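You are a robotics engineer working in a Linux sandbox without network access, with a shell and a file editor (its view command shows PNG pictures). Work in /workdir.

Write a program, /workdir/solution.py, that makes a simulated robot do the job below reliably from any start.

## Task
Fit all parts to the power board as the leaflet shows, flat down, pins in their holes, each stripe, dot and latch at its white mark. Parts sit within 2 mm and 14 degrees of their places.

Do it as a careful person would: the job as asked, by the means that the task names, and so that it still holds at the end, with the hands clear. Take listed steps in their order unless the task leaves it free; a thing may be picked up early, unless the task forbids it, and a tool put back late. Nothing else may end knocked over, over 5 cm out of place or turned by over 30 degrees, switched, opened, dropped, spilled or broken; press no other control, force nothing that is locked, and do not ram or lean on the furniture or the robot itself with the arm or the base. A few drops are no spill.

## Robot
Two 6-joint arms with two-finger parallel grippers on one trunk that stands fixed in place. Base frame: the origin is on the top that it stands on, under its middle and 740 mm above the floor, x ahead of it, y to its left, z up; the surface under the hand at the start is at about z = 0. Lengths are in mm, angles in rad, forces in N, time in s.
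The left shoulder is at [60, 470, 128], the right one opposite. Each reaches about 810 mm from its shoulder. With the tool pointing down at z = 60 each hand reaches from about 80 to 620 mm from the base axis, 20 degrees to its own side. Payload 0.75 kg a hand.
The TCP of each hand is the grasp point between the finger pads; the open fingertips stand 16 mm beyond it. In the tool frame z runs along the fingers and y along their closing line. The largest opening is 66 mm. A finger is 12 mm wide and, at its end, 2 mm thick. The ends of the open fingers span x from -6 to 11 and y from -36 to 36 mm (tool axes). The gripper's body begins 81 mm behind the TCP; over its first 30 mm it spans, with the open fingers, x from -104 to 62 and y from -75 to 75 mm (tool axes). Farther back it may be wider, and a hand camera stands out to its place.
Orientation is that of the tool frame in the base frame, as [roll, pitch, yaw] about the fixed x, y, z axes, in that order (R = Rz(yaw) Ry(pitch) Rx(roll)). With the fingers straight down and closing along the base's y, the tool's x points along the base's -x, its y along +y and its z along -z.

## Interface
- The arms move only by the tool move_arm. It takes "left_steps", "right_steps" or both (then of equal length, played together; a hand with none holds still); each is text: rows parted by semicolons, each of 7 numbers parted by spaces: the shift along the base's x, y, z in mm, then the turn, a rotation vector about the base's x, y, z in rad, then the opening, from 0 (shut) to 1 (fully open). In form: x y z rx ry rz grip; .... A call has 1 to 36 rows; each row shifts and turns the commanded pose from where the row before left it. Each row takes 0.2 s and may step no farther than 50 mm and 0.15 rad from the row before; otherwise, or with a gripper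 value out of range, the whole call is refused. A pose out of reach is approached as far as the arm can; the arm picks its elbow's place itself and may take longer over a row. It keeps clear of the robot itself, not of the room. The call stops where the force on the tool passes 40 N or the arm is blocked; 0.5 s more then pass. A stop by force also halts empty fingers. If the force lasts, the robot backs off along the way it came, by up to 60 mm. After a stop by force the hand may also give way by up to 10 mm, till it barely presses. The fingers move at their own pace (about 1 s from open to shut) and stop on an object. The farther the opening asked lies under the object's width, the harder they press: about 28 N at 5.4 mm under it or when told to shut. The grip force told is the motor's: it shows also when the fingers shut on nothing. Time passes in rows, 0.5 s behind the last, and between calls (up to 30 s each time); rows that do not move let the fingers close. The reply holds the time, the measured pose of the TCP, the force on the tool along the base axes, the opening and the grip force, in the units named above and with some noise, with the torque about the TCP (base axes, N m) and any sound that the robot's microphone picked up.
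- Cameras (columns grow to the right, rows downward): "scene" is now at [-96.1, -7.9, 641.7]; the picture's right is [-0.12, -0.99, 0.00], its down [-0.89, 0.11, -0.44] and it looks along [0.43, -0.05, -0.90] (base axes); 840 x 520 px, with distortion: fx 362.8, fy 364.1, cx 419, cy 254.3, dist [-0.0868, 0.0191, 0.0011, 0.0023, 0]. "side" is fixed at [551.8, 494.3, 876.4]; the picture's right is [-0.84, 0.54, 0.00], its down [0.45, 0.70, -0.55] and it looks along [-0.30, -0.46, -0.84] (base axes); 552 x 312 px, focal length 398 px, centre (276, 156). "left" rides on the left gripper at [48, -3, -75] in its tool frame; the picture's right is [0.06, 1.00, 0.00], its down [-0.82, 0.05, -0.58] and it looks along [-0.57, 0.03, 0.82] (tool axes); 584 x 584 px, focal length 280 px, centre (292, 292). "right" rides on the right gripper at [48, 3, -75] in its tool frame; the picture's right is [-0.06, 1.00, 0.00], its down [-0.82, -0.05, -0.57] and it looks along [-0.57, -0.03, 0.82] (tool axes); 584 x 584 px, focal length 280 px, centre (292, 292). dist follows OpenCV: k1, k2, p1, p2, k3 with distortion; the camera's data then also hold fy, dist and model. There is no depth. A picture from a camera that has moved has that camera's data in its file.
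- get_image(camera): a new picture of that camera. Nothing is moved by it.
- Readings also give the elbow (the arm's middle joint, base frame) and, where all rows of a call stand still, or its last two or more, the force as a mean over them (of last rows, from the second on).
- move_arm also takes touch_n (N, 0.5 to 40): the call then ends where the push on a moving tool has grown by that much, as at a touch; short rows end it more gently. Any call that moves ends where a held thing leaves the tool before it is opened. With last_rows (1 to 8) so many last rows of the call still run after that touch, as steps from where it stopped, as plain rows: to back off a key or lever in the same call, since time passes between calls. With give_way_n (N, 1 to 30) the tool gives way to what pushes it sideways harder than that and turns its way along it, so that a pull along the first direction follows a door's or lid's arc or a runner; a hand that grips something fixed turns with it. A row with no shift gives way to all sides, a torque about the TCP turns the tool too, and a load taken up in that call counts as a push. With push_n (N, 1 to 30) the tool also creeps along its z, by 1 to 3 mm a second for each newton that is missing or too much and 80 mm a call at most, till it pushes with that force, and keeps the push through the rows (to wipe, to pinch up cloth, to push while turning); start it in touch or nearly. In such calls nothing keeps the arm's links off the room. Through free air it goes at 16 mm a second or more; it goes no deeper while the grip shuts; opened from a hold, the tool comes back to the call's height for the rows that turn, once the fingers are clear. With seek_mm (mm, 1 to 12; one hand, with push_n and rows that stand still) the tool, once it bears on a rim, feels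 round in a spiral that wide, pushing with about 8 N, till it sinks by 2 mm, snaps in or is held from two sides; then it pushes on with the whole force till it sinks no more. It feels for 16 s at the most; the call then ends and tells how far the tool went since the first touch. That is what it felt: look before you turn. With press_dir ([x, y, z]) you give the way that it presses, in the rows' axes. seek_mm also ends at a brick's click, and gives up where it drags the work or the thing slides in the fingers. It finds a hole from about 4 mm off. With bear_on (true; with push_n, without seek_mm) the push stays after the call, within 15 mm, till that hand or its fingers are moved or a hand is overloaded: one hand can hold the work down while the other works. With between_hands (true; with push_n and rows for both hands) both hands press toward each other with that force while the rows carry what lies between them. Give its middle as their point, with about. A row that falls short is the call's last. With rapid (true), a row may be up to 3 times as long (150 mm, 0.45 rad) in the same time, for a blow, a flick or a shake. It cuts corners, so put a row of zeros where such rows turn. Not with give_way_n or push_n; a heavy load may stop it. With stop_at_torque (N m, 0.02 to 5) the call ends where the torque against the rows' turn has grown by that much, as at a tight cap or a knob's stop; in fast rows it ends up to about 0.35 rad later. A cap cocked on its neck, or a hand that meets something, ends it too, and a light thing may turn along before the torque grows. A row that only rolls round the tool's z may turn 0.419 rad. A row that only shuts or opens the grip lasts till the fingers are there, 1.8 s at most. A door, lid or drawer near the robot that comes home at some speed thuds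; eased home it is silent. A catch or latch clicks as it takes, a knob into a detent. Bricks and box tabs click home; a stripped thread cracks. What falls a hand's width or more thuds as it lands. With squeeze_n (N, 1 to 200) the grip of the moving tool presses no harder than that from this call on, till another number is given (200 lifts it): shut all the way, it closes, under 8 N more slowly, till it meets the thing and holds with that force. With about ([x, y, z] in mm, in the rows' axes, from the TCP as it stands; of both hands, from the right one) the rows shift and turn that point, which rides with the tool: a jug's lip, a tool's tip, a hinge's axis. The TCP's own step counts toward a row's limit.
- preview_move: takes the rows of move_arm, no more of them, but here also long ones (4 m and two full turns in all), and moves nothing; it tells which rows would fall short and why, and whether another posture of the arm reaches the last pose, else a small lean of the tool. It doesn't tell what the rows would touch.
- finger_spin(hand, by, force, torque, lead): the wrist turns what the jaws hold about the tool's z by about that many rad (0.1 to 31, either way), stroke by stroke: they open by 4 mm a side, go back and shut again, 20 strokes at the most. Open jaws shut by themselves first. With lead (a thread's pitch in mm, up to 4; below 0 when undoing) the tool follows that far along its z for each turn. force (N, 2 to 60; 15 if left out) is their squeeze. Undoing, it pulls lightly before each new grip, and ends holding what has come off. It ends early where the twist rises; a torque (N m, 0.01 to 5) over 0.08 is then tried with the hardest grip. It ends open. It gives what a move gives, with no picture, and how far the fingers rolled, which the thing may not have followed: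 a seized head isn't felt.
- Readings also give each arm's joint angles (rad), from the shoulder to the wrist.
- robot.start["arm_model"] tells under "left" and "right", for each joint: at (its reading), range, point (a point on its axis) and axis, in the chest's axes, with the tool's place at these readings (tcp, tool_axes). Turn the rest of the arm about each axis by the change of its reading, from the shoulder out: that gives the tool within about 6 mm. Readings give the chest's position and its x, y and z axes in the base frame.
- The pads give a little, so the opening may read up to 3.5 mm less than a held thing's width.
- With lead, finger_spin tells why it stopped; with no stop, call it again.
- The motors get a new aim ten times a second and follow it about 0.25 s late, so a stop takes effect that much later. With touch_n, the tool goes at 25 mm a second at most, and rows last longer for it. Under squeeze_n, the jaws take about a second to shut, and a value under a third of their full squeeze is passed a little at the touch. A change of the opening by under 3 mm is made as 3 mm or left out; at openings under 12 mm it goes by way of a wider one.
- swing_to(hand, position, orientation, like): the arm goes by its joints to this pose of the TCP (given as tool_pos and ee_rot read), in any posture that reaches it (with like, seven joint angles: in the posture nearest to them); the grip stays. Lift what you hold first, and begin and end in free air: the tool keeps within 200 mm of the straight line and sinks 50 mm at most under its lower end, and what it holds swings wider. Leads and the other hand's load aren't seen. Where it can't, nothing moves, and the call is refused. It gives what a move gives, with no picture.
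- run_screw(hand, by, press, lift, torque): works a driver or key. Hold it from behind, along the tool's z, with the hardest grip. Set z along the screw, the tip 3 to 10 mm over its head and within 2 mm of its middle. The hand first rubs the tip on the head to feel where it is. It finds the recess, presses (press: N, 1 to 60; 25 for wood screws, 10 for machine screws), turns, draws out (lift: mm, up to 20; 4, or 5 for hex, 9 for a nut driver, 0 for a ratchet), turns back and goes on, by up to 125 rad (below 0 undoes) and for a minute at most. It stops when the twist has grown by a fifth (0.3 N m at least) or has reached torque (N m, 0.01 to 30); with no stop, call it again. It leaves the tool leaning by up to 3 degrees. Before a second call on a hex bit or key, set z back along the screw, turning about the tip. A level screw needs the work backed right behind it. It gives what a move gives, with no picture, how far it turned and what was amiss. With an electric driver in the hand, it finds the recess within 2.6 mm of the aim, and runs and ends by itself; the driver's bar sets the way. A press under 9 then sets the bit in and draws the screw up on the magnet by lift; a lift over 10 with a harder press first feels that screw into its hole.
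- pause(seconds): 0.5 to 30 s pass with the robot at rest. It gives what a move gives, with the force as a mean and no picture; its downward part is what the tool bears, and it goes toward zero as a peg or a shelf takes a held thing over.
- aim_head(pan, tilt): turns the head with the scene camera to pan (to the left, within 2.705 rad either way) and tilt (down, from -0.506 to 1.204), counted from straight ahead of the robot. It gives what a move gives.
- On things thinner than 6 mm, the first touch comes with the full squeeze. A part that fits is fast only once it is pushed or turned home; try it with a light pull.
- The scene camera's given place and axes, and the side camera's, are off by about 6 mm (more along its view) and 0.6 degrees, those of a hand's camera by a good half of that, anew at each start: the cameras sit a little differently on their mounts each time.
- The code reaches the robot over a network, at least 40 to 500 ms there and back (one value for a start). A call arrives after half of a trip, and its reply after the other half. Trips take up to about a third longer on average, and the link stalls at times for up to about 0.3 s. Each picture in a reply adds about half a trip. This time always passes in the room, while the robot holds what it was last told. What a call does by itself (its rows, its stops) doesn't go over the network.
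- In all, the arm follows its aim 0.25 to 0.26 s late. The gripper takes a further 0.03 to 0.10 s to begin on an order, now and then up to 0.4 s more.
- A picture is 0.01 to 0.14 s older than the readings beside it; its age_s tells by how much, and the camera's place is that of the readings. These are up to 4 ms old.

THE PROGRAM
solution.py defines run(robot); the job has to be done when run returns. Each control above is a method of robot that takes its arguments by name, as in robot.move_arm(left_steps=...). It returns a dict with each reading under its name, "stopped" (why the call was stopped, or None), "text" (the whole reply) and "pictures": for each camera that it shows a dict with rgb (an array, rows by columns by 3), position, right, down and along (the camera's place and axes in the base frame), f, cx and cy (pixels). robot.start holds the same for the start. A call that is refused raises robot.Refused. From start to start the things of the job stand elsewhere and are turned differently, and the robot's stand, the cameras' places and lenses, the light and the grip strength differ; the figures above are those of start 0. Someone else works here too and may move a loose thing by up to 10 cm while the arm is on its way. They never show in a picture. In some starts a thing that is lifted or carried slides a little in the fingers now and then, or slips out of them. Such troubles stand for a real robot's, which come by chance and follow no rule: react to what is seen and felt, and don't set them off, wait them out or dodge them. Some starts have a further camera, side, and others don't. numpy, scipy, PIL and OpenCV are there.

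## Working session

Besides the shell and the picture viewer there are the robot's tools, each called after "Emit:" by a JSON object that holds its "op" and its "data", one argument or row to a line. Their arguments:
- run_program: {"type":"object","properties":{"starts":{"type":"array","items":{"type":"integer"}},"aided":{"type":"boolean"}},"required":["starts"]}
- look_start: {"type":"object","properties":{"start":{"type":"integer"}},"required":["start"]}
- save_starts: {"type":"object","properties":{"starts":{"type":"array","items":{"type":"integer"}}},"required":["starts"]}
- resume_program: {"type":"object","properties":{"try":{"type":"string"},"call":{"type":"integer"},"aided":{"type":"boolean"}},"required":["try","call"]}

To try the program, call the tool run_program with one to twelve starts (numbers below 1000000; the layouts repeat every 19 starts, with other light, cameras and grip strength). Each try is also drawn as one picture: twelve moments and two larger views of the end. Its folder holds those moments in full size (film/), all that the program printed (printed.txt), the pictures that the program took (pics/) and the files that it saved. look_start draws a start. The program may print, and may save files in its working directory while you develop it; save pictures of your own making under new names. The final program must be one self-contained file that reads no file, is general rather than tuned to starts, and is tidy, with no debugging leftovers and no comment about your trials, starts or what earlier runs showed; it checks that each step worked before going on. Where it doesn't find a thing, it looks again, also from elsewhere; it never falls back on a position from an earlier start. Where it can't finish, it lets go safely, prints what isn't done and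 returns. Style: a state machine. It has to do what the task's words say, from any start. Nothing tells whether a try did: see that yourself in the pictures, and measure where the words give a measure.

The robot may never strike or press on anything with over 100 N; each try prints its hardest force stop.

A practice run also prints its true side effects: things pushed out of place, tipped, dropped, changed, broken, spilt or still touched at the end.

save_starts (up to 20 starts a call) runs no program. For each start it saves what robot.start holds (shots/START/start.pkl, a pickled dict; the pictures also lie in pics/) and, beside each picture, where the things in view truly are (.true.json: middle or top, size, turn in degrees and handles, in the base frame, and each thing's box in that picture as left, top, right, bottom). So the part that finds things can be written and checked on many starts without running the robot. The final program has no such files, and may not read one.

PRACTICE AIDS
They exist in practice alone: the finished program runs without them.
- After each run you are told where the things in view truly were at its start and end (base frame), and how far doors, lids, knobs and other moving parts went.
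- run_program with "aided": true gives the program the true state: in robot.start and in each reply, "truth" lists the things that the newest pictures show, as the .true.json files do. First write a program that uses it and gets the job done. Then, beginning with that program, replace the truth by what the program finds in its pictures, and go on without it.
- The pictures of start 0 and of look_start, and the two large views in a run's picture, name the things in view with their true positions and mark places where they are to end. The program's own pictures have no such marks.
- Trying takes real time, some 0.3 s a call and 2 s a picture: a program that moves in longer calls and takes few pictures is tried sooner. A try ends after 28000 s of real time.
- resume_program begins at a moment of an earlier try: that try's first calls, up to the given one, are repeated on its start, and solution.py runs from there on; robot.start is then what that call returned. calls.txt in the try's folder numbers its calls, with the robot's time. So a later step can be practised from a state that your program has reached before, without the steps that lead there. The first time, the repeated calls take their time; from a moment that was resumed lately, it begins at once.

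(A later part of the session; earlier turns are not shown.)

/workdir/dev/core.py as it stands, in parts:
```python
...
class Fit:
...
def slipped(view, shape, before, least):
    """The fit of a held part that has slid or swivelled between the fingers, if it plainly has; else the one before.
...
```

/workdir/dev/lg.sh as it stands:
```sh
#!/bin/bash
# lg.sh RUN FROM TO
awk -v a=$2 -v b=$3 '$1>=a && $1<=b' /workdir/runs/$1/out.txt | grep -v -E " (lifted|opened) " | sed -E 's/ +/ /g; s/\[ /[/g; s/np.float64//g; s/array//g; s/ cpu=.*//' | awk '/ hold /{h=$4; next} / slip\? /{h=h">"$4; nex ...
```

```bash
cd /workdir/dev
bash lg.sh 027_start77 278 425 | cut -c1-120 | grep -v "sight\|draw\|arrived"; grep -n -B2 -A28 "def line" ../src/50_arm.py;  grep -n -A14 "def nudge" ../src/50_arm.py
```

```text
278 shut 11.5 of 12.2 20.7
lift carry 281 carry cost 11.5 rest 1 [438.9 -220.2 14. ]
stand 283 miss [-2.7 2.5 37.8 0.1 0.8 0.1] [1.3 1.4 3. ] q 1.0 
285 miss [0.2 0.4 17. 0.2 0.2 -0.2] [1.6 0.4 2.6] q -0.2 
287 miss [0.6 -1. 8.9 0. 0.2 0.4] [0.2 0.5 2.2] q -0.5 
290 miss [1.2 -1. 2.5 -0.4 -0.4 -0.6] [-3.4 -5.6 5. ] q -1.2 
292 miss [-0.3 1.2 2.8 -0. -0.5 -0.5] [2. -1.3 5.5] q -1.2 
292 trial failed
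294 miss [-1.6 3.2 34.2 0.3 -0.2 0.2] [-0.9 -1.1 -5.1] q 1.0 
296 miss [-2.4 2.4 12.2 -0. 0.3 0.6] [-0.2 0.7 2.6] q -0.0>0.0 
298 miss [-0.1 0.8 7.9 -0.1 0.3 0.5] [-1.4 1.7 3. ] q -0.5 
301 miss [0.9 0.3 2.8 0.3 -0.3 -0. ] [-0.4 -0.7 6.2] q -1.2 
303 miss [1.1 -0.1 2.5 0.2 -0.7 -0.1] [5.2 1.8 6.2] q -1.1 
303 trial failed
305 miss [-2.7 0.4 31.1 0.5 0.1 -24.3] [-0.3 -0.7 -6.1] q 0.9 
305 SETBACK stand no straight way
recover 307 spin 3 9.6 9.5
carry 307 carry cost 16.3 rest 0 [249. -223.9 20.1]
set_down 309 miss [-1.1 -2.4 34.6 0. -0.6 0.5] [-0.2 1.6 2.7] q 2.6 
311 miss [0.6 0.6 13.9 0.1 0. 0.2] [1.9 2.2 3.9] q 2.6 
313 down [1.5 0.4 0.4 0.1 0.1 -0. ] [1. 1. 3.2]
choose examine L2 322 examined drum choke q 3.1 tilt 91 [262. -220.4 20.5] moved [3.5 3.3 -0. ] 1
grasp 322 plan right cost 12.8 rest 1 open 23.2 closing [1. 0. 0.] tilt 47
330 shut 11.5 of 12.2 21.1
lift carry 333 carry cost 10.4 rest 1 [445.9 -220.2 14. ]
stand 335 miss [-2.9 0.1 40.2 0.1 1.1 -0.4] [1.3 1.5 4.1] q 0.3 
337 miss [0. 1.4 16. 0.1 -0.2 0.7] [1.7 1.2 3.5] q -0.6 
339 miss [0.5 -0.2 7.4 0.1 -0.3 0.7] [0.8 2.2 3.3] q -0.9 
342 miss [1.2 0.1 4.2 0. -0.7 0.4] [4.1 1.5 5.1] q -1.3 
344 miss [1.3 -0.3 3.6 -0.1 -0.9 0.6] [7.4 3.4 5.7] q -1.1>-0.6 
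344 trial failed
346 miss [-2.5 0.7 34.6 0.4 -0.5 0.2] [0.6 -1.3 -4.9] q 0.3 
348 miss [-0.1 4. 20.6 0.4 -0.6 0.3] [-3. -1. 2.8] q -0.2 
350 miss [-0.2 0.6 9.1 0.6 -0.6 0.3] [1.4 1.5 3.4] q -0.6 
353 miss [1.1 -0.1 3.4 0.5 -0.7 0.4] [-1. 1.4 6.7] q -0.9 
355 miss [0. -0.1 3.7 0.5 -0.7 0.3] [4.7 3.8 5. ] q -0.9 
355 trial failed
357 miss [-1.5 -1.4 32.7 1.3 -0.4 -24.7] [-0.2 -1.1 -5.9] q 0.5 
359 miss [1.2 -1.1 19.4 -0.2 -0.1 -0.4] [6.4 6.2 -3.1] q -0.3 
361 miss [0.5 2. 21. 0.9 -1.2 -0.6] [2.1 0.7 1.9] q -0.0 
364 miss [0.3 1.7 3.6 0.8 -1.4 -0.3] [2.6 1.5 4.7] q -0.9 
366 miss [0. 1.4 3.5 0.7 -1.6 0. ] [2.4 4.2 6.8] q -0.9 
366 trial failed
368 miss [-1.2 -3.5 32.7 0.1 -1.3 49.2] [-0.2 -0.4 -3.3] q 0.6 
370 miss [0.1 -1.7 16.7 0.2 0.2 0.1] [-4.2 -7.6 1.6] q -0.5 
372 miss [0.3 0.1 7.8 0.1 0.4 -0.5] [-5.6 -6.6 2.1] q -1.0 
375 miss [2. 2.1 3.7 0.6 -0.6 -0.5] [-0.8 0.3 6.8] q -1.4 
377 miss [1.4 1.8 3.5 0.3 -0.8 -0.1] [5.2 6.2 6.4] q -1.2 
377 trial failed
379 miss [-1.3 0.1 34. 0.9 -0.3 -37. ] [0.2 -0.9 -5.4] q 0.3 
381 miss [1.5 1.3 18. -0. -0.3 0.5] [5.6 6.7 -3.7] q -0.2 
383 miss [1.6 -0.6 17.2 0.8 -0.8 0. ] [4.2 4.2 0. ] q -0.3 
386 miss [1.1 0.3 3.7 1.3 -1.5 0.5] [0.7 0.1 5.8] q -1.2 
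388 miss [0.4 -0. 3.3 1.2 -1.7 0.7] [4.2 3.6 6.1] q -1.1 
388 trial failed
390 miss [0.5 -0.7 32.3 1. -16.1 23. ] [-1.6 0.8 -4.9] q 0.1>0.9 
390 SETBACK stand no straight way
recover 392 spin 3 1.1 1.0
carry 392 carry cost 15.4 rest 1 [438.9 -220.2 14. ]
stand 395 miss [-1.1 -1.1 33.9 0.1 -0.5 -0.1] [2.4 2.1 3.6] q 0.5 
397 miss [-0.8 -0.6 16.5 0. 0.3 0.5] [-4.8 -1.6 1.3] q 0.6 
399 miss [0.5 -0.5 10.2 0.1 0.3 0.4] [-3.8 -1.1 2.4] q 0.1 
402 miss [1.4 0.2 3.4 0.3 -0.2 0.2] [2.8 1.4 6.7] q -0.0 
404 miss [-1.7 -1.1 1.5 0.1 0.6 -0. ] [10. 4.3 3. ] q 0.0>0.3 
404 trial failed
406 miss [0.1 0. 38.7 0.3 0.1 -0.3] [-2.4 -0.7 -5.7] q 0.0 
408 miss [-0.1 -0. 16.9 -0.2 -0.3 -0.2] [2.8 1.4 3.9] q -0.0 
410 miss [-0.3 -0.2 7.6 -0.2 -0.4 -0.2] [2.7 1.2 3.5] q 0.1 
413 miss [-0.2 0.1 1.7 -0.1 -0.4 -0.2] [1.5 0.2 8.1] q -0.1 
415 miss [-1.3 -0.7 1.4 -0.4 0.3 0.2] [-15.7 -6.4 5.6] q -0.4 
415 trial failed
417 miss [3.6 -1. 30.3 -0.1 -0.4 -24.7] [-2.8 -1. -6. ] q 0.2 
419 miss [-1. 0.7 16.4 -0.3 -0.1 -0.4] [-14.1 -9.4 -1.5] q 0.3 
420 STOP None REACH
420 SETBACK stand the arm fell short
recover 423 spin -33 3.0 0.5
carry 423 carry cost 33.0 rest -0 [261. -230.9 20.1]
set_down 425 miss [0.8 2.1 46. 0.7 0.2 0.1] [2. 9.5 -2.7] q 1.4 
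165-        self.edge = np.where(far, edge, ((aim - self.q + sag) / play).clip(-1, 1))
166-
167:    def line(self, goal):
168-        """Goes straight to this pose of the tool."""
169-        way = gap(goal, self.tool)
170-        shares = np.linspace(0, 1, 2 + int(norm(way[:3]) / 25))[1:]
171-        path = self.joints_for(np.array([moved(self.tool, share * way[:3], share * way[3:]) for share in shares]))
172-        if not abs(np.diff([self.q, *path], axis=0)).max() < 0.8:
173-            raise Setback('no straight way')
174-        self.move(path, stride=12.0, rest=1)
175-
176-    def nudge(self, shift, stride=4.0, share=0.8, rest=0, **options):
177-        """Makes a short shift, drawn out sideways by what the joints' play will swallow."""
178-        sag, play = self.friction(self.q)
179-        aim, step, height = self.command_for(self.q, self.edge), np.array(shift, float), self.tool[2, 3]
180-
181-        def end(step):
182-            return inverse(self.side, moved(forward(self.side, aim), step))
183-
184-        for _ in range(30):
185-            change = end(step) - aim
186-            real = change - change.clip(-share * play * (1 + self.edge), share * play * (1 - self.edge))
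187-            step[:2] += 0.8 * (shift - (self.tool_at(self.q + real) - self.tool)[:3, 3])[:2]
188-        if not norm(step - shift) < 20:
189-            raise Setback('no straight way')
190-        count = max(1, math.ceil(norm(step) / stride))
191-        self.play([np.r_[step, 0, 0, 0] / count] * count + [np.zeros(6)] * rest, **options)
192-        if 'push_n' in options:
193-            step[2] = self.tool[2, 3] - height
194-        self.edge = ((end(step) - self.q + sag) / play).clip(-1, 1)
195-
176:    def nudge(self, shift, stride=4.0, share=0.8, rest=0, **options):
177-        """Makes a short shift, drawn out sideways by what the joints' play will swallow."""
178-        sag, play = self.friction(self.q)
179-        aim, step, height = self.command_for(self.q, self.edge), np.array(shift, float), self.tool[2, 3]
180-
181-        def end(step):
182-            return inverse(self.side, moved(forward(self.side, aim), step))
183-
184-        for _ in range(30):
185-            change = end(step) - aim
186-            real = change - change.clip(-share * play * (1 + self.edge), share * play * (1 - self.edge))
187-            step[:2] += 0.8 * (shift - (self.tool_at(self.q + real) - self.tool)[:3, 3])[:2]
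188-        if not norm(step - shift) < 20:
189-            raise Setback('no straight way')
190-        count = max(1, math.ceil(norm(step) / stride))
```

```bash
cd /workdir; ls; ls src dev runs | head -100; wc -l src/*.py
```

```text
dev
pics
runs
shots
solution.py
src
start0
tmp
dev:
__pycache__
build.py
cases.py
core.py
data.py
drv.py
e1.py
e5.py
ed.py
go.sh
harness.py
hv.py
kin.py
lg.sh
plot.py
pv.py
rv.py
sb.sh
x1.py
x2.py
x3.py
x4.py
x5.py
x6.py
xcommon.py

runs:
002_start2
003_start0
004_start0
004_start1
004_start17
005_start0
006_start0
007_start0
007_start1
007_start17
007_start8
008_start1
009_start1
009_start4
010_start1
010_start2
010_start3
011_start0
011_start1
011_start2
011_start3
012_start0
012_start10
012_start11
012_start12
012_start2
012_start3
012_start4
012_start5
012_start6
012_start7
012_start8
012_start9
013_start0
013_start10
013_start13
013_start14
013_start15
013_start16
013_start17
013_start18
013_start2
013_start7
013_start9
014_start0
014_start1
014_start4
015_start1
015_start2
015_start4
015_start8
016_start2
017_start2
018_start2
019_start2
020_start2
021_start0
021_start18
021_start4
022_start19
022_start20
022_start21
022_start22
022_start23
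022_start24
022_start27
022_start37
023_start27
024_start0
025_start38
025_start39
025_start40
    18 src/00_head.py
   190 src/10_geometry.py
   219 src/20_board.py
   250 src/30_parts.py
    59 src/35_colours.py
   368 src/40_vision.py
   154 src/45_room.py
   295 src/50_arm.py
   183 src/55_survey.py
   260 src/60_plan.py
   624 src/70_job.py
  2620 total
```

```bash
cd /workdir; cat dev/build.py; cat dev/go.sh; cat src/00_head.py; cat src/10_geometry.py
```

```text
import glob,sys,re
def core(debug=True):
    s=''.join(open(f).read() for f in sorted(glob.glob('/workdir/src/[0-9]*.py')))
    if not debug: s=''.join(l for l in s.splitlines(True) if not l.rstrip().endswith('#D'))
    return s
if __name__=='__main__':
    s=core()
    open('/workdir/dev/core.py','w').write(s)
    if len(sys.argv)>1:
        s=core(False) if sys.argv[1]=='final' else s+'\n\n'+open(sys.argv[1]).read()
        open('/workdir/solution.py','w').write(s)
    compile(s,'s','exec'); print(len(s.splitlines()),'lines')
#!/bin/bash
# go.sh LIMIT REAL [RUN CALL]
cd /workdir/dev; rm -f /workdir/STOP; (cat harness.py; echo "LIMIT=$1; REAL=$2; RESUME=('$3',${4:-0})"; cat ${5:-/dev/null}) > /workdir/tmp/h.py; python3 build.py /workdir/tmp/h.py
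"""Fits the seventeen parts to the power board, in the order of the leaflet."""
import collections
import contextlib
import copy
import functools
import itertools
import math
from dataclasses import dataclass

import cv2
import numpy as np
from scipy.ndimage import gaussian_filter
from scipy.optimize import least_squares
from scipy.spatial import ConvexHull
from scipy.spatial.transform import Rotation

cv2.setNumThreads(1)
def note(*a, **k): pass #D


# ---------------------------------------------------------------- geometry

EX, EY, EZ = np.eye(3)


def about(axis, angle):
    """The turn about the x, y or z axis; like most functions here, it takes arrays as well."""
    R, i, j = np.zeros(np.shape(angle) + (3, 3)), (axis + 1) % 3, (axis + 2) % 3
    R[..., axis, axis] = 1
    R[..., i, i] = R[..., j, j] = np.cos(angle)
    R[..., j, i] = np.sin(angle)
    R[..., i, j] = -R[..., j, i]
    return R


rx, ry, rz = (functools.partial(about, axis) for axis in range(3))


def turn(vector):
    return cv2.Rodrigues(np.asarray(vector, float))[0]


def turn_vector(R):
    return Rotation.from_matrix(R).as_rotvec()


def turn_onto(a, b):
    """The least turn that takes the direction a to the direction b."""
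    return Rotation.align_vectors(b, a)[0].as_matrix()


def pose(R=np.eye(3), p=(0, 0, 0)):
    T = np.zeros(np.broadcast_shapes(np.shape(R)[:-2], np.shape(p)[:-1]) + (4, 4))
    T[..., :3, :3], T[..., :3, 3], T[..., 3, 3] = R, p, 1
    return T


def inv(T):
    return np.linalg.inv(T)


def carry(T, points):
    shift = T[..., None, :3, 3] if np.ndim(points) > 1 else T[..., :3, 3]
    return np.asarray(points, float) @ np.swapaxes(T[..., :3, :3], -1, -2) + shift


def grid(*values):
    """All combinations of these values, one flat array for each."""
    return [axis.ravel() for axis in np.meshgrid(*values, indexing='ij')]


def small(x):
    """The pose made of a shift and a rotation vector."""
    return pose(turn(x[3:6]), x[:3])


def moved(T, shift=(0, 0, 0), spin=(0, 0, 0)):
    """T shifted along, and turned in its place about, the base's axes."""
    return pose(turn(spin) @ T[..., :3, :3], T[..., :3, 3] + shift)


def gap(A, B):
    """The shift and the turn, in the base's axes, that lead from B to A."""
    return np.r_[A[:3, 3] - B[:3, 3], turn_vector(A[:3, :3] @ B[:3, :3].T)]


def norm(v):
    return float(np.linalg.norm(v))


def lengths(vectors):
    return np.linalg.norm(vectors, axis=-1)


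def unit(v):
    return np.asarray(v, float) / lengths(v)[..., None]


def wrap(angle):
    return (angle + np.pi) % (2 * np.pi) - np.pi


def yaw_of(T):
    return math.atan2(T[1, 0], T[0, 0])


# ---------------------------------------------------------------- the arms' build

SIDES = {'left': 1.0, 'right': -1.0}
# The ranges in which the joints are used: clear of the robot itself and of singular postures.
JOINT_MIN = np.array([-0.5, -0.75, 0.36, -1.9, 0.2, -2.95])
JOINT_MAX = np.array([1.31, 1.16, 2.7, 1.9, 2.12, 2.95])
UPPER_ARM, FOREARM, HAND = np.array([59.55, 0, 300.0]), 300.0, 199.7
DOWN = np.diag([-1.0, 1.0, -1.0])


def shoulder(side):
    return np.array([60.0, 470.0 * side, 128.0])


def links(side, q):
    """The tool's pose, the elbow and the wrist at the joint angles q."""
    upper = rz(-side * q[..., 0]) @ ry(q[..., 1])
    fore = upper @ ry(q[..., 2])
    elbow = shoulder(side) + upper @ UPPER_ARM
    wrist = elbow + fore[..., 2] * FOREARM
    R = fore @ rz(-side * q[..., 3]) @ ry(q[..., 4]) @ rz(-side * q[..., 5])
    return pose(R, wrist + R[..., 2] * HAND), elbow, wrist


def forward(side, q):
    return links(side, q)[0]


def inverse(side, T):
    """The joint angles that give the tool pose T; they hold a NaN where it is too far."""
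    w = T[..., :3, 3] - T[..., :3, 2] * HAND - shoulder(side)
    upper, crook = norm(UPPER_ARM), math.atan2(UPPER_ARM[0], UPPER_ARM[2])
    cosine = (lengths(w) ** 2 - upper ** 2 - FOREARM ** 2) / (2 * upper * FOREARM)
    waist, bend = np.arctan2(w[..., 1], w[..., 0]), np.arccos(np.where(abs(cosine) > 1, np.nan, cosine))
    lean = (np.arctan2(lengths(w[..., :2]), w[..., 2]) - crook
            - np.arctan2(FOREARM * np.sin(bend), upper + FOREARM * cosine))
    M = ry(-lean - bend - crook) @ rz(-waist) @ T[..., :3, :3]
    return np.stack([-side * waist, lean, bend + crook, -side * np.arctan2(M[..., 1, 2], M[..., 0, 2]),
                     np.arccos(M[..., 2, 2].clip(-1, 1)), -side * np.arctan2(M[..., 2, 1], -M[..., 2, 0])], -1)


def camera_mount(side):
    """The hand camera's pose in the tool frame, by the drawing."""
    return pose(rz(math.radians(90 - 3.42 * side)) @ rx(math.radians(-35.11)), (48, -2.9 * side, -75))


# ---------------------------------------------------------------- pictures

class View:
    """A picture without distortion, and the pose of its camera."""
    masked = False  # the pixels that are to be left out

    def __init__(self, picture):
        self.rgb = np.ascontiguousarray(picture['rgb'])
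        self.f, self.centre = picture['f'], np.array([picture['cx'], picture['cy']]) - 0.5
        if picture.get('dist') is not None:
            K = np.array([[self.f, 0, self.centre[0]], [0, self.f, self.centre[1]], [0, 0, 1]])
            raw = K.copy()
            raw[1, 1] = picture['fy']
            self.rgb = cv2.undistort(self.rgb, raw, np.asarray(picture['dist'], float), None, K)
        axes = np.array([picture['right'], picture['down'], picture['along']]).T
        self.told = pose(Rotation.from_matrix(axes).as_matrix(), picture['position'])
        self.pose, self.gain, self.tool, self.opening = self.told, np.ones(3), None, 0.0
        self.size = np.array(self.rgb.shape[1::-1])

    def project(self, points, camera=None):
        camera = self.pose if camera is None else camera
        local = (points - camera[:3, 3]) @ camera[:3, :3]
        return local[..., :2] / np.maximum(local[..., 2:], 1.0) * self.f + self.centre

    def rays(self, pixels):
        flat = (np.asarray(pixels, float) - self.centre) / self.f
        return np.concatenate([flat, np.ones_like(flat[..., :1])], -1) @ self.pose[:3, :3].T

    def ground(self, pixels, z):
        """Where these pixels lie if they are at the height z."""
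        rays = self.rays(pixels)
        return self.pose[:3, 3] + rays * (z - self.pose[2, 3]) / np.minimum(rays[..., 2:], -1e-3)

    def holds(self, pixels, margin=2):
        return ((pixels >= margin) & (pixels <= self.size - 1 - margin)).all(-1)

    def outline(self, corners, margin=0):
        """The pixels that a convex thing with these corners covers."""
        hull = cv2.convexHull(self.project(corners).clip(-3000, 3000).round().astype(np.int32))
        mask = cv2.fillConvexPoly(np.zeros(self.rgb.shape[:2], np.uint8), hull, 1)
        return cv2.dilate(mask, np.ones((2 * margin + 1,) * 2, np.uint8)) > 0

    def without(self, others, own):
        """A copy in which other things are masked, unless they are behind this one; all are given by corners."""
        view, eye, mine = copy.copy(self), self.pose[:2, 3], self.outline(own, 2)
        for corners in others:
            behind = norm(corners.mean(0)[:2] - eye) > norm(own.mean(0)[:2] - eye)
            view.masked = view.masked | self.outline(corners, 1) & ~(mine & behind)
        return view

    def flatten(self, image, plane, half, step):
        """The image as seen square onto a plane (rows along its y), and where it is valid."""
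        u, v = (np.arange(-round(h / step), round(h / step) + 1) * step for h in half)
        points = plane[:3, 3] + u[None, :, None] * plane[:3, 0] + v[:, None, None] * plane[:3, 1]
        pixels = self.project(points).astype(np.float32)
        return cv2.remap(image, pixels, None, cv2.INTER_LINEAR), self.holds(pixels)
```

```bash
cd /workdir; cat src/70_job.py | head -330
```

```text
# ---------------------------------------------------------------- the job

# How far off the aim a part's pins are set down in each trial (mm): along the line of sight, across it and round.
TRIALS = [(0, 0, 0), (0, 0, 0), (1.5, 0, 0), (-1.5, 0, 0), (0, 1.5, 0.6), (0, -1.5, -0.6)]
BLIND_TRIALS = [(0, 0, 0), (0, 0, 0), (0, 0, 1.3), (0, 0, -1.3), (1.5, 0, 0.6), (-1.5, 0, -0.6)]  # with no mark to go by
SURVEY_SPOTS = [(120, 60), (130, 230), (120, 360), (-20, 370), (-160, 330), (-200, 200), (-190, 60)]


class Job:
    """The state machine. Each state is a method that does one step, checks it and gives the next state."""
    PATIENCE = 10  # setbacks over one place
    TIME_LIMIT = 5400  # s, after which no further part is taken up

    def __init__(self, robot):
        self.robot, self.rng, self.print = robot, np.random.default_rng(0), Print()
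        self.arms = [Arm(robot, name) for name in SIDES]
        self.room = self.arm = self.place = self.part = self.step = self.views = None
        self.hold = self.origin = None  # of a part that is held: its pose in the tool frame, and where it was taken
        self.glimpse = None  # how it looked when its pose in the fingers was last fixed
        self.misses = 0  # how often its pins did not drop in with this grip
        self.dropped = False  # whether it has left the fingers unasked
        self.shaken = False  # whether things may have moved since the last survey
        self.setbacks = collections.Counter()
        self.shunned = collections.defaultdict(list)  # for each kind, where a close look did not find it
        self.reviews = 0

    def run(self):
        state = self.prepare
        while state:
            note(state=state, job=self) #D
            try:
                state = state()
            except (Setback, self.robot.Refused) as setback:
                note('SETBACK', state.__name__, setback) #D
                self.setbacks[self.place] += 1
                state = self.recover if self.setbacks[self.place] < 2 * self.PATIENCE else self.finish

    # ------------------------------------------------------------ looking

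    def use(self, arm):
        """Makes this arm the one at work, and parks the other."""
        if self.arm not in (None, arm):
            self.arm.travel(self.room.blocks(), Arm.PARK)
        self.arm = arm

    def look_at(self, target, ranges, cost):
        """A view of the target from a posture that is free, easy and cheap by this cost of joints and eye."""
        arm, blocks = self.arm, self.room.blocks()
        wary = blocks + [slab(pose(), (2000, 2000), 35)]
        arm.grip = FULL_OPENING
        for count, stretch in ((700, 1.0), (4000, 1.2), (8000, 1.6)):
            q, eyes = arm.viewpoints(target, (ranges[0], stretch * ranges[1]), count)
            costs = arm.strain(q) + cost(np.nan_to_num(q), unit(eyes - target))
            for _ in range(5):
                k, _ = cheapest(costs, lambda some: np.where(arm.clearance(wary, q[some]) < AMPLE, np.inf, 0))
                if k is None:
                    break
                path = arm.route(blocks, q[k])
                if path is not None:
                    arm.move(path)
                    return arm.look()
                costs[k] = np.inf
        raise Setback('no view')

    def look_down_at(self, target):
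        return self.look_at(target, (250, 280), lambda q, up: 0.15 * abs(q - self.arm.q).max(1) + 8 * (1 - up[:, 2]))

    def look_round(self, part, count, views=()):
        """Close views of the part, each from another side and past the other parts."""
        views, target = list(views), part.middle

        def cost(q, up):
            alike = sum((up @ unit(view.pose[:3, 3] - target)).clip(0) ** 6 for view in views)
            return (0.2 * abs(q - self.arm.q).max(1) + 2.5 * alike + 8 * (0.75 - up[:, 2]).clip(0)
                    + 2 * self.room.hidden(part, up))

        while len(views) < count:
            views.append(self.look_at(target, (130, 160), cost))
        return views

    def sweep(self, arm):
        """Views from above of this arm's half of the work area."""
        self.use(arm)
        return [self.look_down_at(carry(self.room.station, (x, y * arm.side, 10))) for x, y in SURVEY_SPOTS]

    def seek_board(self, view):
        """The camera's pose over the board, which may be well off its guess, or None."""
        board, told = self.room.board, view.pose
        _, found, scale = self.print.search(view, board, 60, np.radians(np.arange(-9, 10, 3)), (0.88, 0.94, 1, 1.06, 1.13))
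        found[:3, 3] = told[:3, 3] + (found[:3, 3] - told[:3, 3]) / scale
        view.pose = board @ inv(found) @ told
        points, _ = self.print.register(view, board, (20, 0.1))
        camera, view.pose = inv(board) @ view.pose, told
        return camera if len(points) > 25 else None

    def track_board(self, view, near, reaches):
        """Corrects the board's pose by its print round this point; tells whether the print was seen."""
        for reach in reaches:
            board, count = self.print.track(view, self.room.board, near, reach)
            note(' board', count, gap(board @ inv(self.room.board) @ pose(p=near), pose(p=near))[[0, 1, 5]] * [1, 1, 57]) #D
            if count >= 3 + reach // 4:
                self.room.shift_board(board)
                return True
        return False

    def loose(self, kind):
        return [part for part in self.room.parts if part.shape.kind == kind and not part.place]

    def open_places(self):
        return [place for place in PLACES if all(part.place != place for part in self.room.parts)]

    def discover(self, chart, kind, count, *barred):
        known = [part.block for part in self.room.parts] + self.room.fixtures() + self.shunned[kind] + list(barred)
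        found = chart.find(shapes()[kind], count, known, self.rng)
        note('found', kind, [(p.shape.kind[:7], round(p.quality, 1), p.middle.round()) for p in found]) #D
        self.room.parts += found

    # ------------------------------------------------------------ states: getting to know the place

    def prepare(self):
        """Parks the arms, and finds the board and the station with the head's camera."""
        for arm in self.arms:
            arm.swing(Arm.PARK)
        self.arm = None
        for pan, tilt in ((0, 1.1), (0.3, 1.0), (-0.3, 1.0), (0, 0.85)):
            self.robot.aim_head(pan=pan, tilt=tilt)
            view = View(self.robot.get_image(camera='scene')['pictures']['scene'])
            score, board, _ = self.print.search(view, pose(p=(310, 0, BOARD_Z)), 180, np.radians(np.arange(0, 360, 4)))
            if score > 0.6:
                view.gain = balance([view], board)
                station, share = find_station([view], 2.0, np.radians(np.arange(-20, 21)))
                if share > 0.6:
                    self.room = Room(station, board)
                    return self.calibrate
        raise Setback('the board is not to be seen')

    def calibrate(self):
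        """Learns where the hands truly are from their views of the board, and surveys the parts."""
        sightings, views = [], {}
        for arm in self.arms:
            self.use(arm)
            mine = []

            def cost(q, up):
                apart = lengths((q[:, None] - [view.q for view in mine + [arm]]) * [2, 1, 1, 1, 1, 0.6]).min(1)
                return 0.5 * abs(q - arm.q).max(1) - apart.clip(0, 1.2) * bool(mine) + 3 * (0.75 - up[:, 2]).clip(0)

            for _ in range(14):
                target = carry(self.room.board, self.rng.uniform(-1, 1, 3) * (50, 30, 0))
                view = self.look_at(target, (230, 270) if len(mine) < 2 else (170, 240), cost)
                camera = self.seek_board(view)
                if camera is not None:
                    mine.append(view)
                    sightings.append((arm, view.q, camera))
                    self.room.board, misses = calibrate(self.arms, sightings, self.room.board)
                    if (misses[-len(mine):] < 3 + 2 * self.setbacks[None]).sum() >= 8:
                        break
            else:
                raise Setback('the arm could not be measured')
            note('calibrated', arm.name, misses.round(1)) #D
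            arm.gain = balance(mine, self.room.board)
            views[arm] = mine + self.sweep(arm)
        for arm, view in ((arm, view) for arm in views for view in views[arm]):
            view.tool, view.gain = arm.tool_at(view.q), arm.gain
            view.pose = view.tool @ arm.mount
        self.views = sum(views.values(), [])
        self.print.learn(self.views, self.room.board)
        self.room.bench = self.room.station = self.station_in(self.views)
        return self.survey

    def station_in(self, views):
        return find_station(views, 1.0, yaw_of(self.room.station) + np.radians(np.arange(-6, 6.1, 0.25)))[0]

    def survey(self):
        """Finds the foams' slits in the views, and the parts that are not yet known."""
        views, self.views, self.shaken = self.views, None, False
        self.room.slits = [slit for side in SLITS for slit in find_slits(views, self.room.station, side)]
        chart = Chart(self.room, views)
        barred = [] if self.place else [Block(self.room.board, (*BOARD_HALF + 14, 60)), slab(pose(), (50, 900), 100, (-25, 0))]
        for kind in KINDS:
            lacking = sum(place.kind == kind for place in self.open_places()) - len(self.loose(kind))
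            if lacking > 0:
                self.discover(chart, kind, lacking, *barred)
        return self.choose

    def resurvey(self):
        """Looks over the whole work area again, for the mat, the board and the parts may have moved."""
        self.shaken = False
        self.views = [view for arm in sorted(self.arms, key=lambda arm: arm is not self.arm) for view in self.sweep(arm)]
        before = self.room.station #D
        self.room.shift_station(self.station_in(self.views))
        note('station moved', gap(self.room.station, before)[[0, 1, 5]] * [1, 1, 57]) #D
        middle = self.room.board[:3, 3]
        view = self.look_down_at(middle)
        self.views.append(view)
        if not self.track_board(view, middle, [12]):
            before = self.room.board
            self.room.shift_board(self.print.search(view, before, 120, np.radians(np.arange(-45, 46, 3)))[1])
            if not self.track_board(view, middle, [12]):
                self.room.shift_board(before)
        self.track_board(view, middle, [3])
        return self.survey

    # ------------------------------------------------------------ states: one part

    def choose(self):
        """Takes the next place of the leaflet, and the nearest part for it."""
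        places = [place for place in self.open_places() if self.setbacks[place] < self.PATIENCE]
        if self.arm.reply['time_s'] > self.TIME_LIMIT:
            return self.finish
        if not places:
            return self.review
        self.place = places[0]
        if self.shaken:
            return self.resurvey
        kind, seat = self.place.kind, (self.room.board @ self.place.pose)[:3, 3]
        doubtful = [part for part in self.room.parts if not part.named and {kind, part.shape.kind} <= set(ALIKE)]

        def dislike(part):
            off_board = self.room.floor_at(part.middle) < BOARD_Z
            return norm(part.middle - seat) - 300 * part.named + 150 * part.troubles * off_board

        self.part = min(self.loose(kind) or doubtful, key=dislike, default=None)
        return self.examine if self.part else self.search

    def shun(self):
        """Keeps in mind that the part is not to be had at this spot."""
        self.shunned[self.part.shape.kind].append(Block(pose(p=self.part.middle), (8, 8, 40)))
        return self.search

    def search(self):
        """Looks for a part that is not where it was: round that spot first, then everywhere."""
        kind = self.place.kind
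        if self.part:
            spot = self.part.middle
            self.room.parts.remove(self.part)
            self.part, before = None, len(self.loose(kind))
            views = [self.look_down_at(spot * (1, 1, 0) + shift) for shift in 60 * rz(np.arange(3) * 2.1)[:, :, 0]]
            self.discover(Chart(self.room, views), kind, 1)
            if len(self.loose(kind)) > before:
                return self.choose
        else:
            self.shunned[kind].clear()
        self.setbacks[self.place] += 1
        wanted, least = {place.kind for place in self.open_places()}, 1.6 + 0.4 * self.setbacks[self.place]
        self.room.parts = [part for part in self.room.parts
                           if part.place or part.shape.kind in wanted and (part.named or part.quality > least)]
        return self.resurvey

    def examine(self):
        """Finds from close by how the part lies."""
        part, shape = self.part, self.part.shape
        step = plan(self.room, self.arms, part, self.place, self.rng)
        self.use(step.arm if step.cost < np.inf else self.arms[int(part.middle[1] < 0)])
        views = self.look_round(part, 3)
        if (norm(part.middle - carry(self.room.board @ self.place.pose, shape.middle)) < 18
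                and self.seated(part, self.place, views)):
            part.place, part.named = self.place, True
            return self.choose
        floor, guesses = self.room.floor_round(part.middle), [part.pose]
        for count in (3, 4):
            views = self.look_round(part, count, views)
            seen = identify(views, shape, part.middle, 12, floor, self.rng, guesses, rivals=not part.named)
            note('examined', seen.shape.kind, 'q %.1f tilt %.0f' % (seen.quality, np.degrees(np.arccos(seen.pose[2, 2]))), #D
                 seen.middle, 'moved', seen.middle - part.middle, '%.0f' % np.degrees(turned_by(shape, seen.pose, part.pose)), 's %.1f' % seen.sharpness, fit=(seen.shape.kind, seen.pose, count)) #D
            if not 1.2 < seen.sharpness < SHARP - 0.2:
                break
            guesses.append(seen.pose)
        if seen.sharpness < 2.2 - 0.15 * self.setbacks[self.place] or seen.quality < seen.shape.poor - 1.2:
            self.setbacks[self.place] += 1
            return self.shun
        upright, part.spun = seen.pose[2, 2] > 0.8, True
        if seen.shape.blank and upright:
            slit = min(self.room.slits, key=lambda slit: slit.distance(seen.pose[:3, 3]))
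            part.spun = slit.distance(seen.pose[:3, 3]) < 1.5
            seen.pose = pose(turn_onto(EZ, seen.pose[:3, 2]) @ slit.pose[:3, :3], seen.pose[:3, 3])
        part.shape, part.pose, part.quality, part.named, part.read = seen.shape, seen.pose, seen.quality, True, upright
        self.room.cloth = cloth_round(part, views)
        note(' cloth', len(self.room.cloth)) if len(self.room.cloth) else 0 #D
        return self.grasp if part.shape.kind == self.place.kind else self.choose

    def grasp(self):
        """Takes the part, keeping it in sight on the way down."""
        part, shape = self.part, self.part.shape
        step = plan(self.room, self.arms, part, self.place, self.rng)
        if step.cost == np.inf:
            raise Setback('no way to grip it')
        self.use(step.arm)
        arm, floor = self.arm, self.room.floor_round(part.middle)
        planned = moved(part.pose @ step.grip, -part.middle)
        note('plan', arm.name, 'cost %.1f' % step.cost, 'final' if step.final else 'rest %.0f' % step.end[2, 2], 'open %.1f' % step.opening, #D
             'closing', step.grip[:3, 1], 'tilt %.0f' % np.degrees(np.arccos(-(part.pose @ step.grip)[2, 2]))) #D

        def goal(height):
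            return moved(planned, part.middle + height * way_out(planned))

        def sight():
            fit = follow([arm.look()], shape, part.pose, RESTING, floor=floor)
            note(' sight q %.1f' % fit.quality, gap(fit.pose, part.pose) * [1, 1, 1, 57, 57, 57], fit=(shape.kind, fit.pose, 1)) #D
            if fit.quality > shape.poor - 0.7:
                part.pose = fit.pose
            return fit.quality

        def make_sure():
            if sight() < max(-1.5, shape.poor - 1 - 0.7 * self.setbacks[self.place]):
                self.room.failures.append(goal(0))
                raise Setback('it is not where it was')

        arm.grip = step.opening
        arm.travel(self.room.blocks(), arm.joints_for(goal(HOVER)))
        make_sure()
        arm.line(goal(16))
        make_sure()
        arm.lower(goal(0))
        miss = gap(arm.tool, goal(0))
        note(' arrived', miss[:3] @ arm.tool[:3, :3], miss[3:] * 57, 'dz %.1f' % miss[2], arm.reply[arm.name + '_wrist_force']) #D
        sight()
        if miss[2] > 3.5:
            self.room.failures.append(goal(0))
            raise Setback('the fingers did not get down')
        hold = inv(arm.tool) @ part.pose
        arm.set_grip(0)
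        self.hold, self.origin = squared(shape, hold), part.pose
        self.step, self.glimpse, self.misses = None, None, 0
        note(' shut %.1f of %.1f' % (arm.opening, width_in(shape, inv(self.hold))), arm.reply[arm.name + '_grip_force']) #D
        if not self.holding():
            self.room.failures.append(goal(0))
            raise Setback('the fingers shut on nothing')
```

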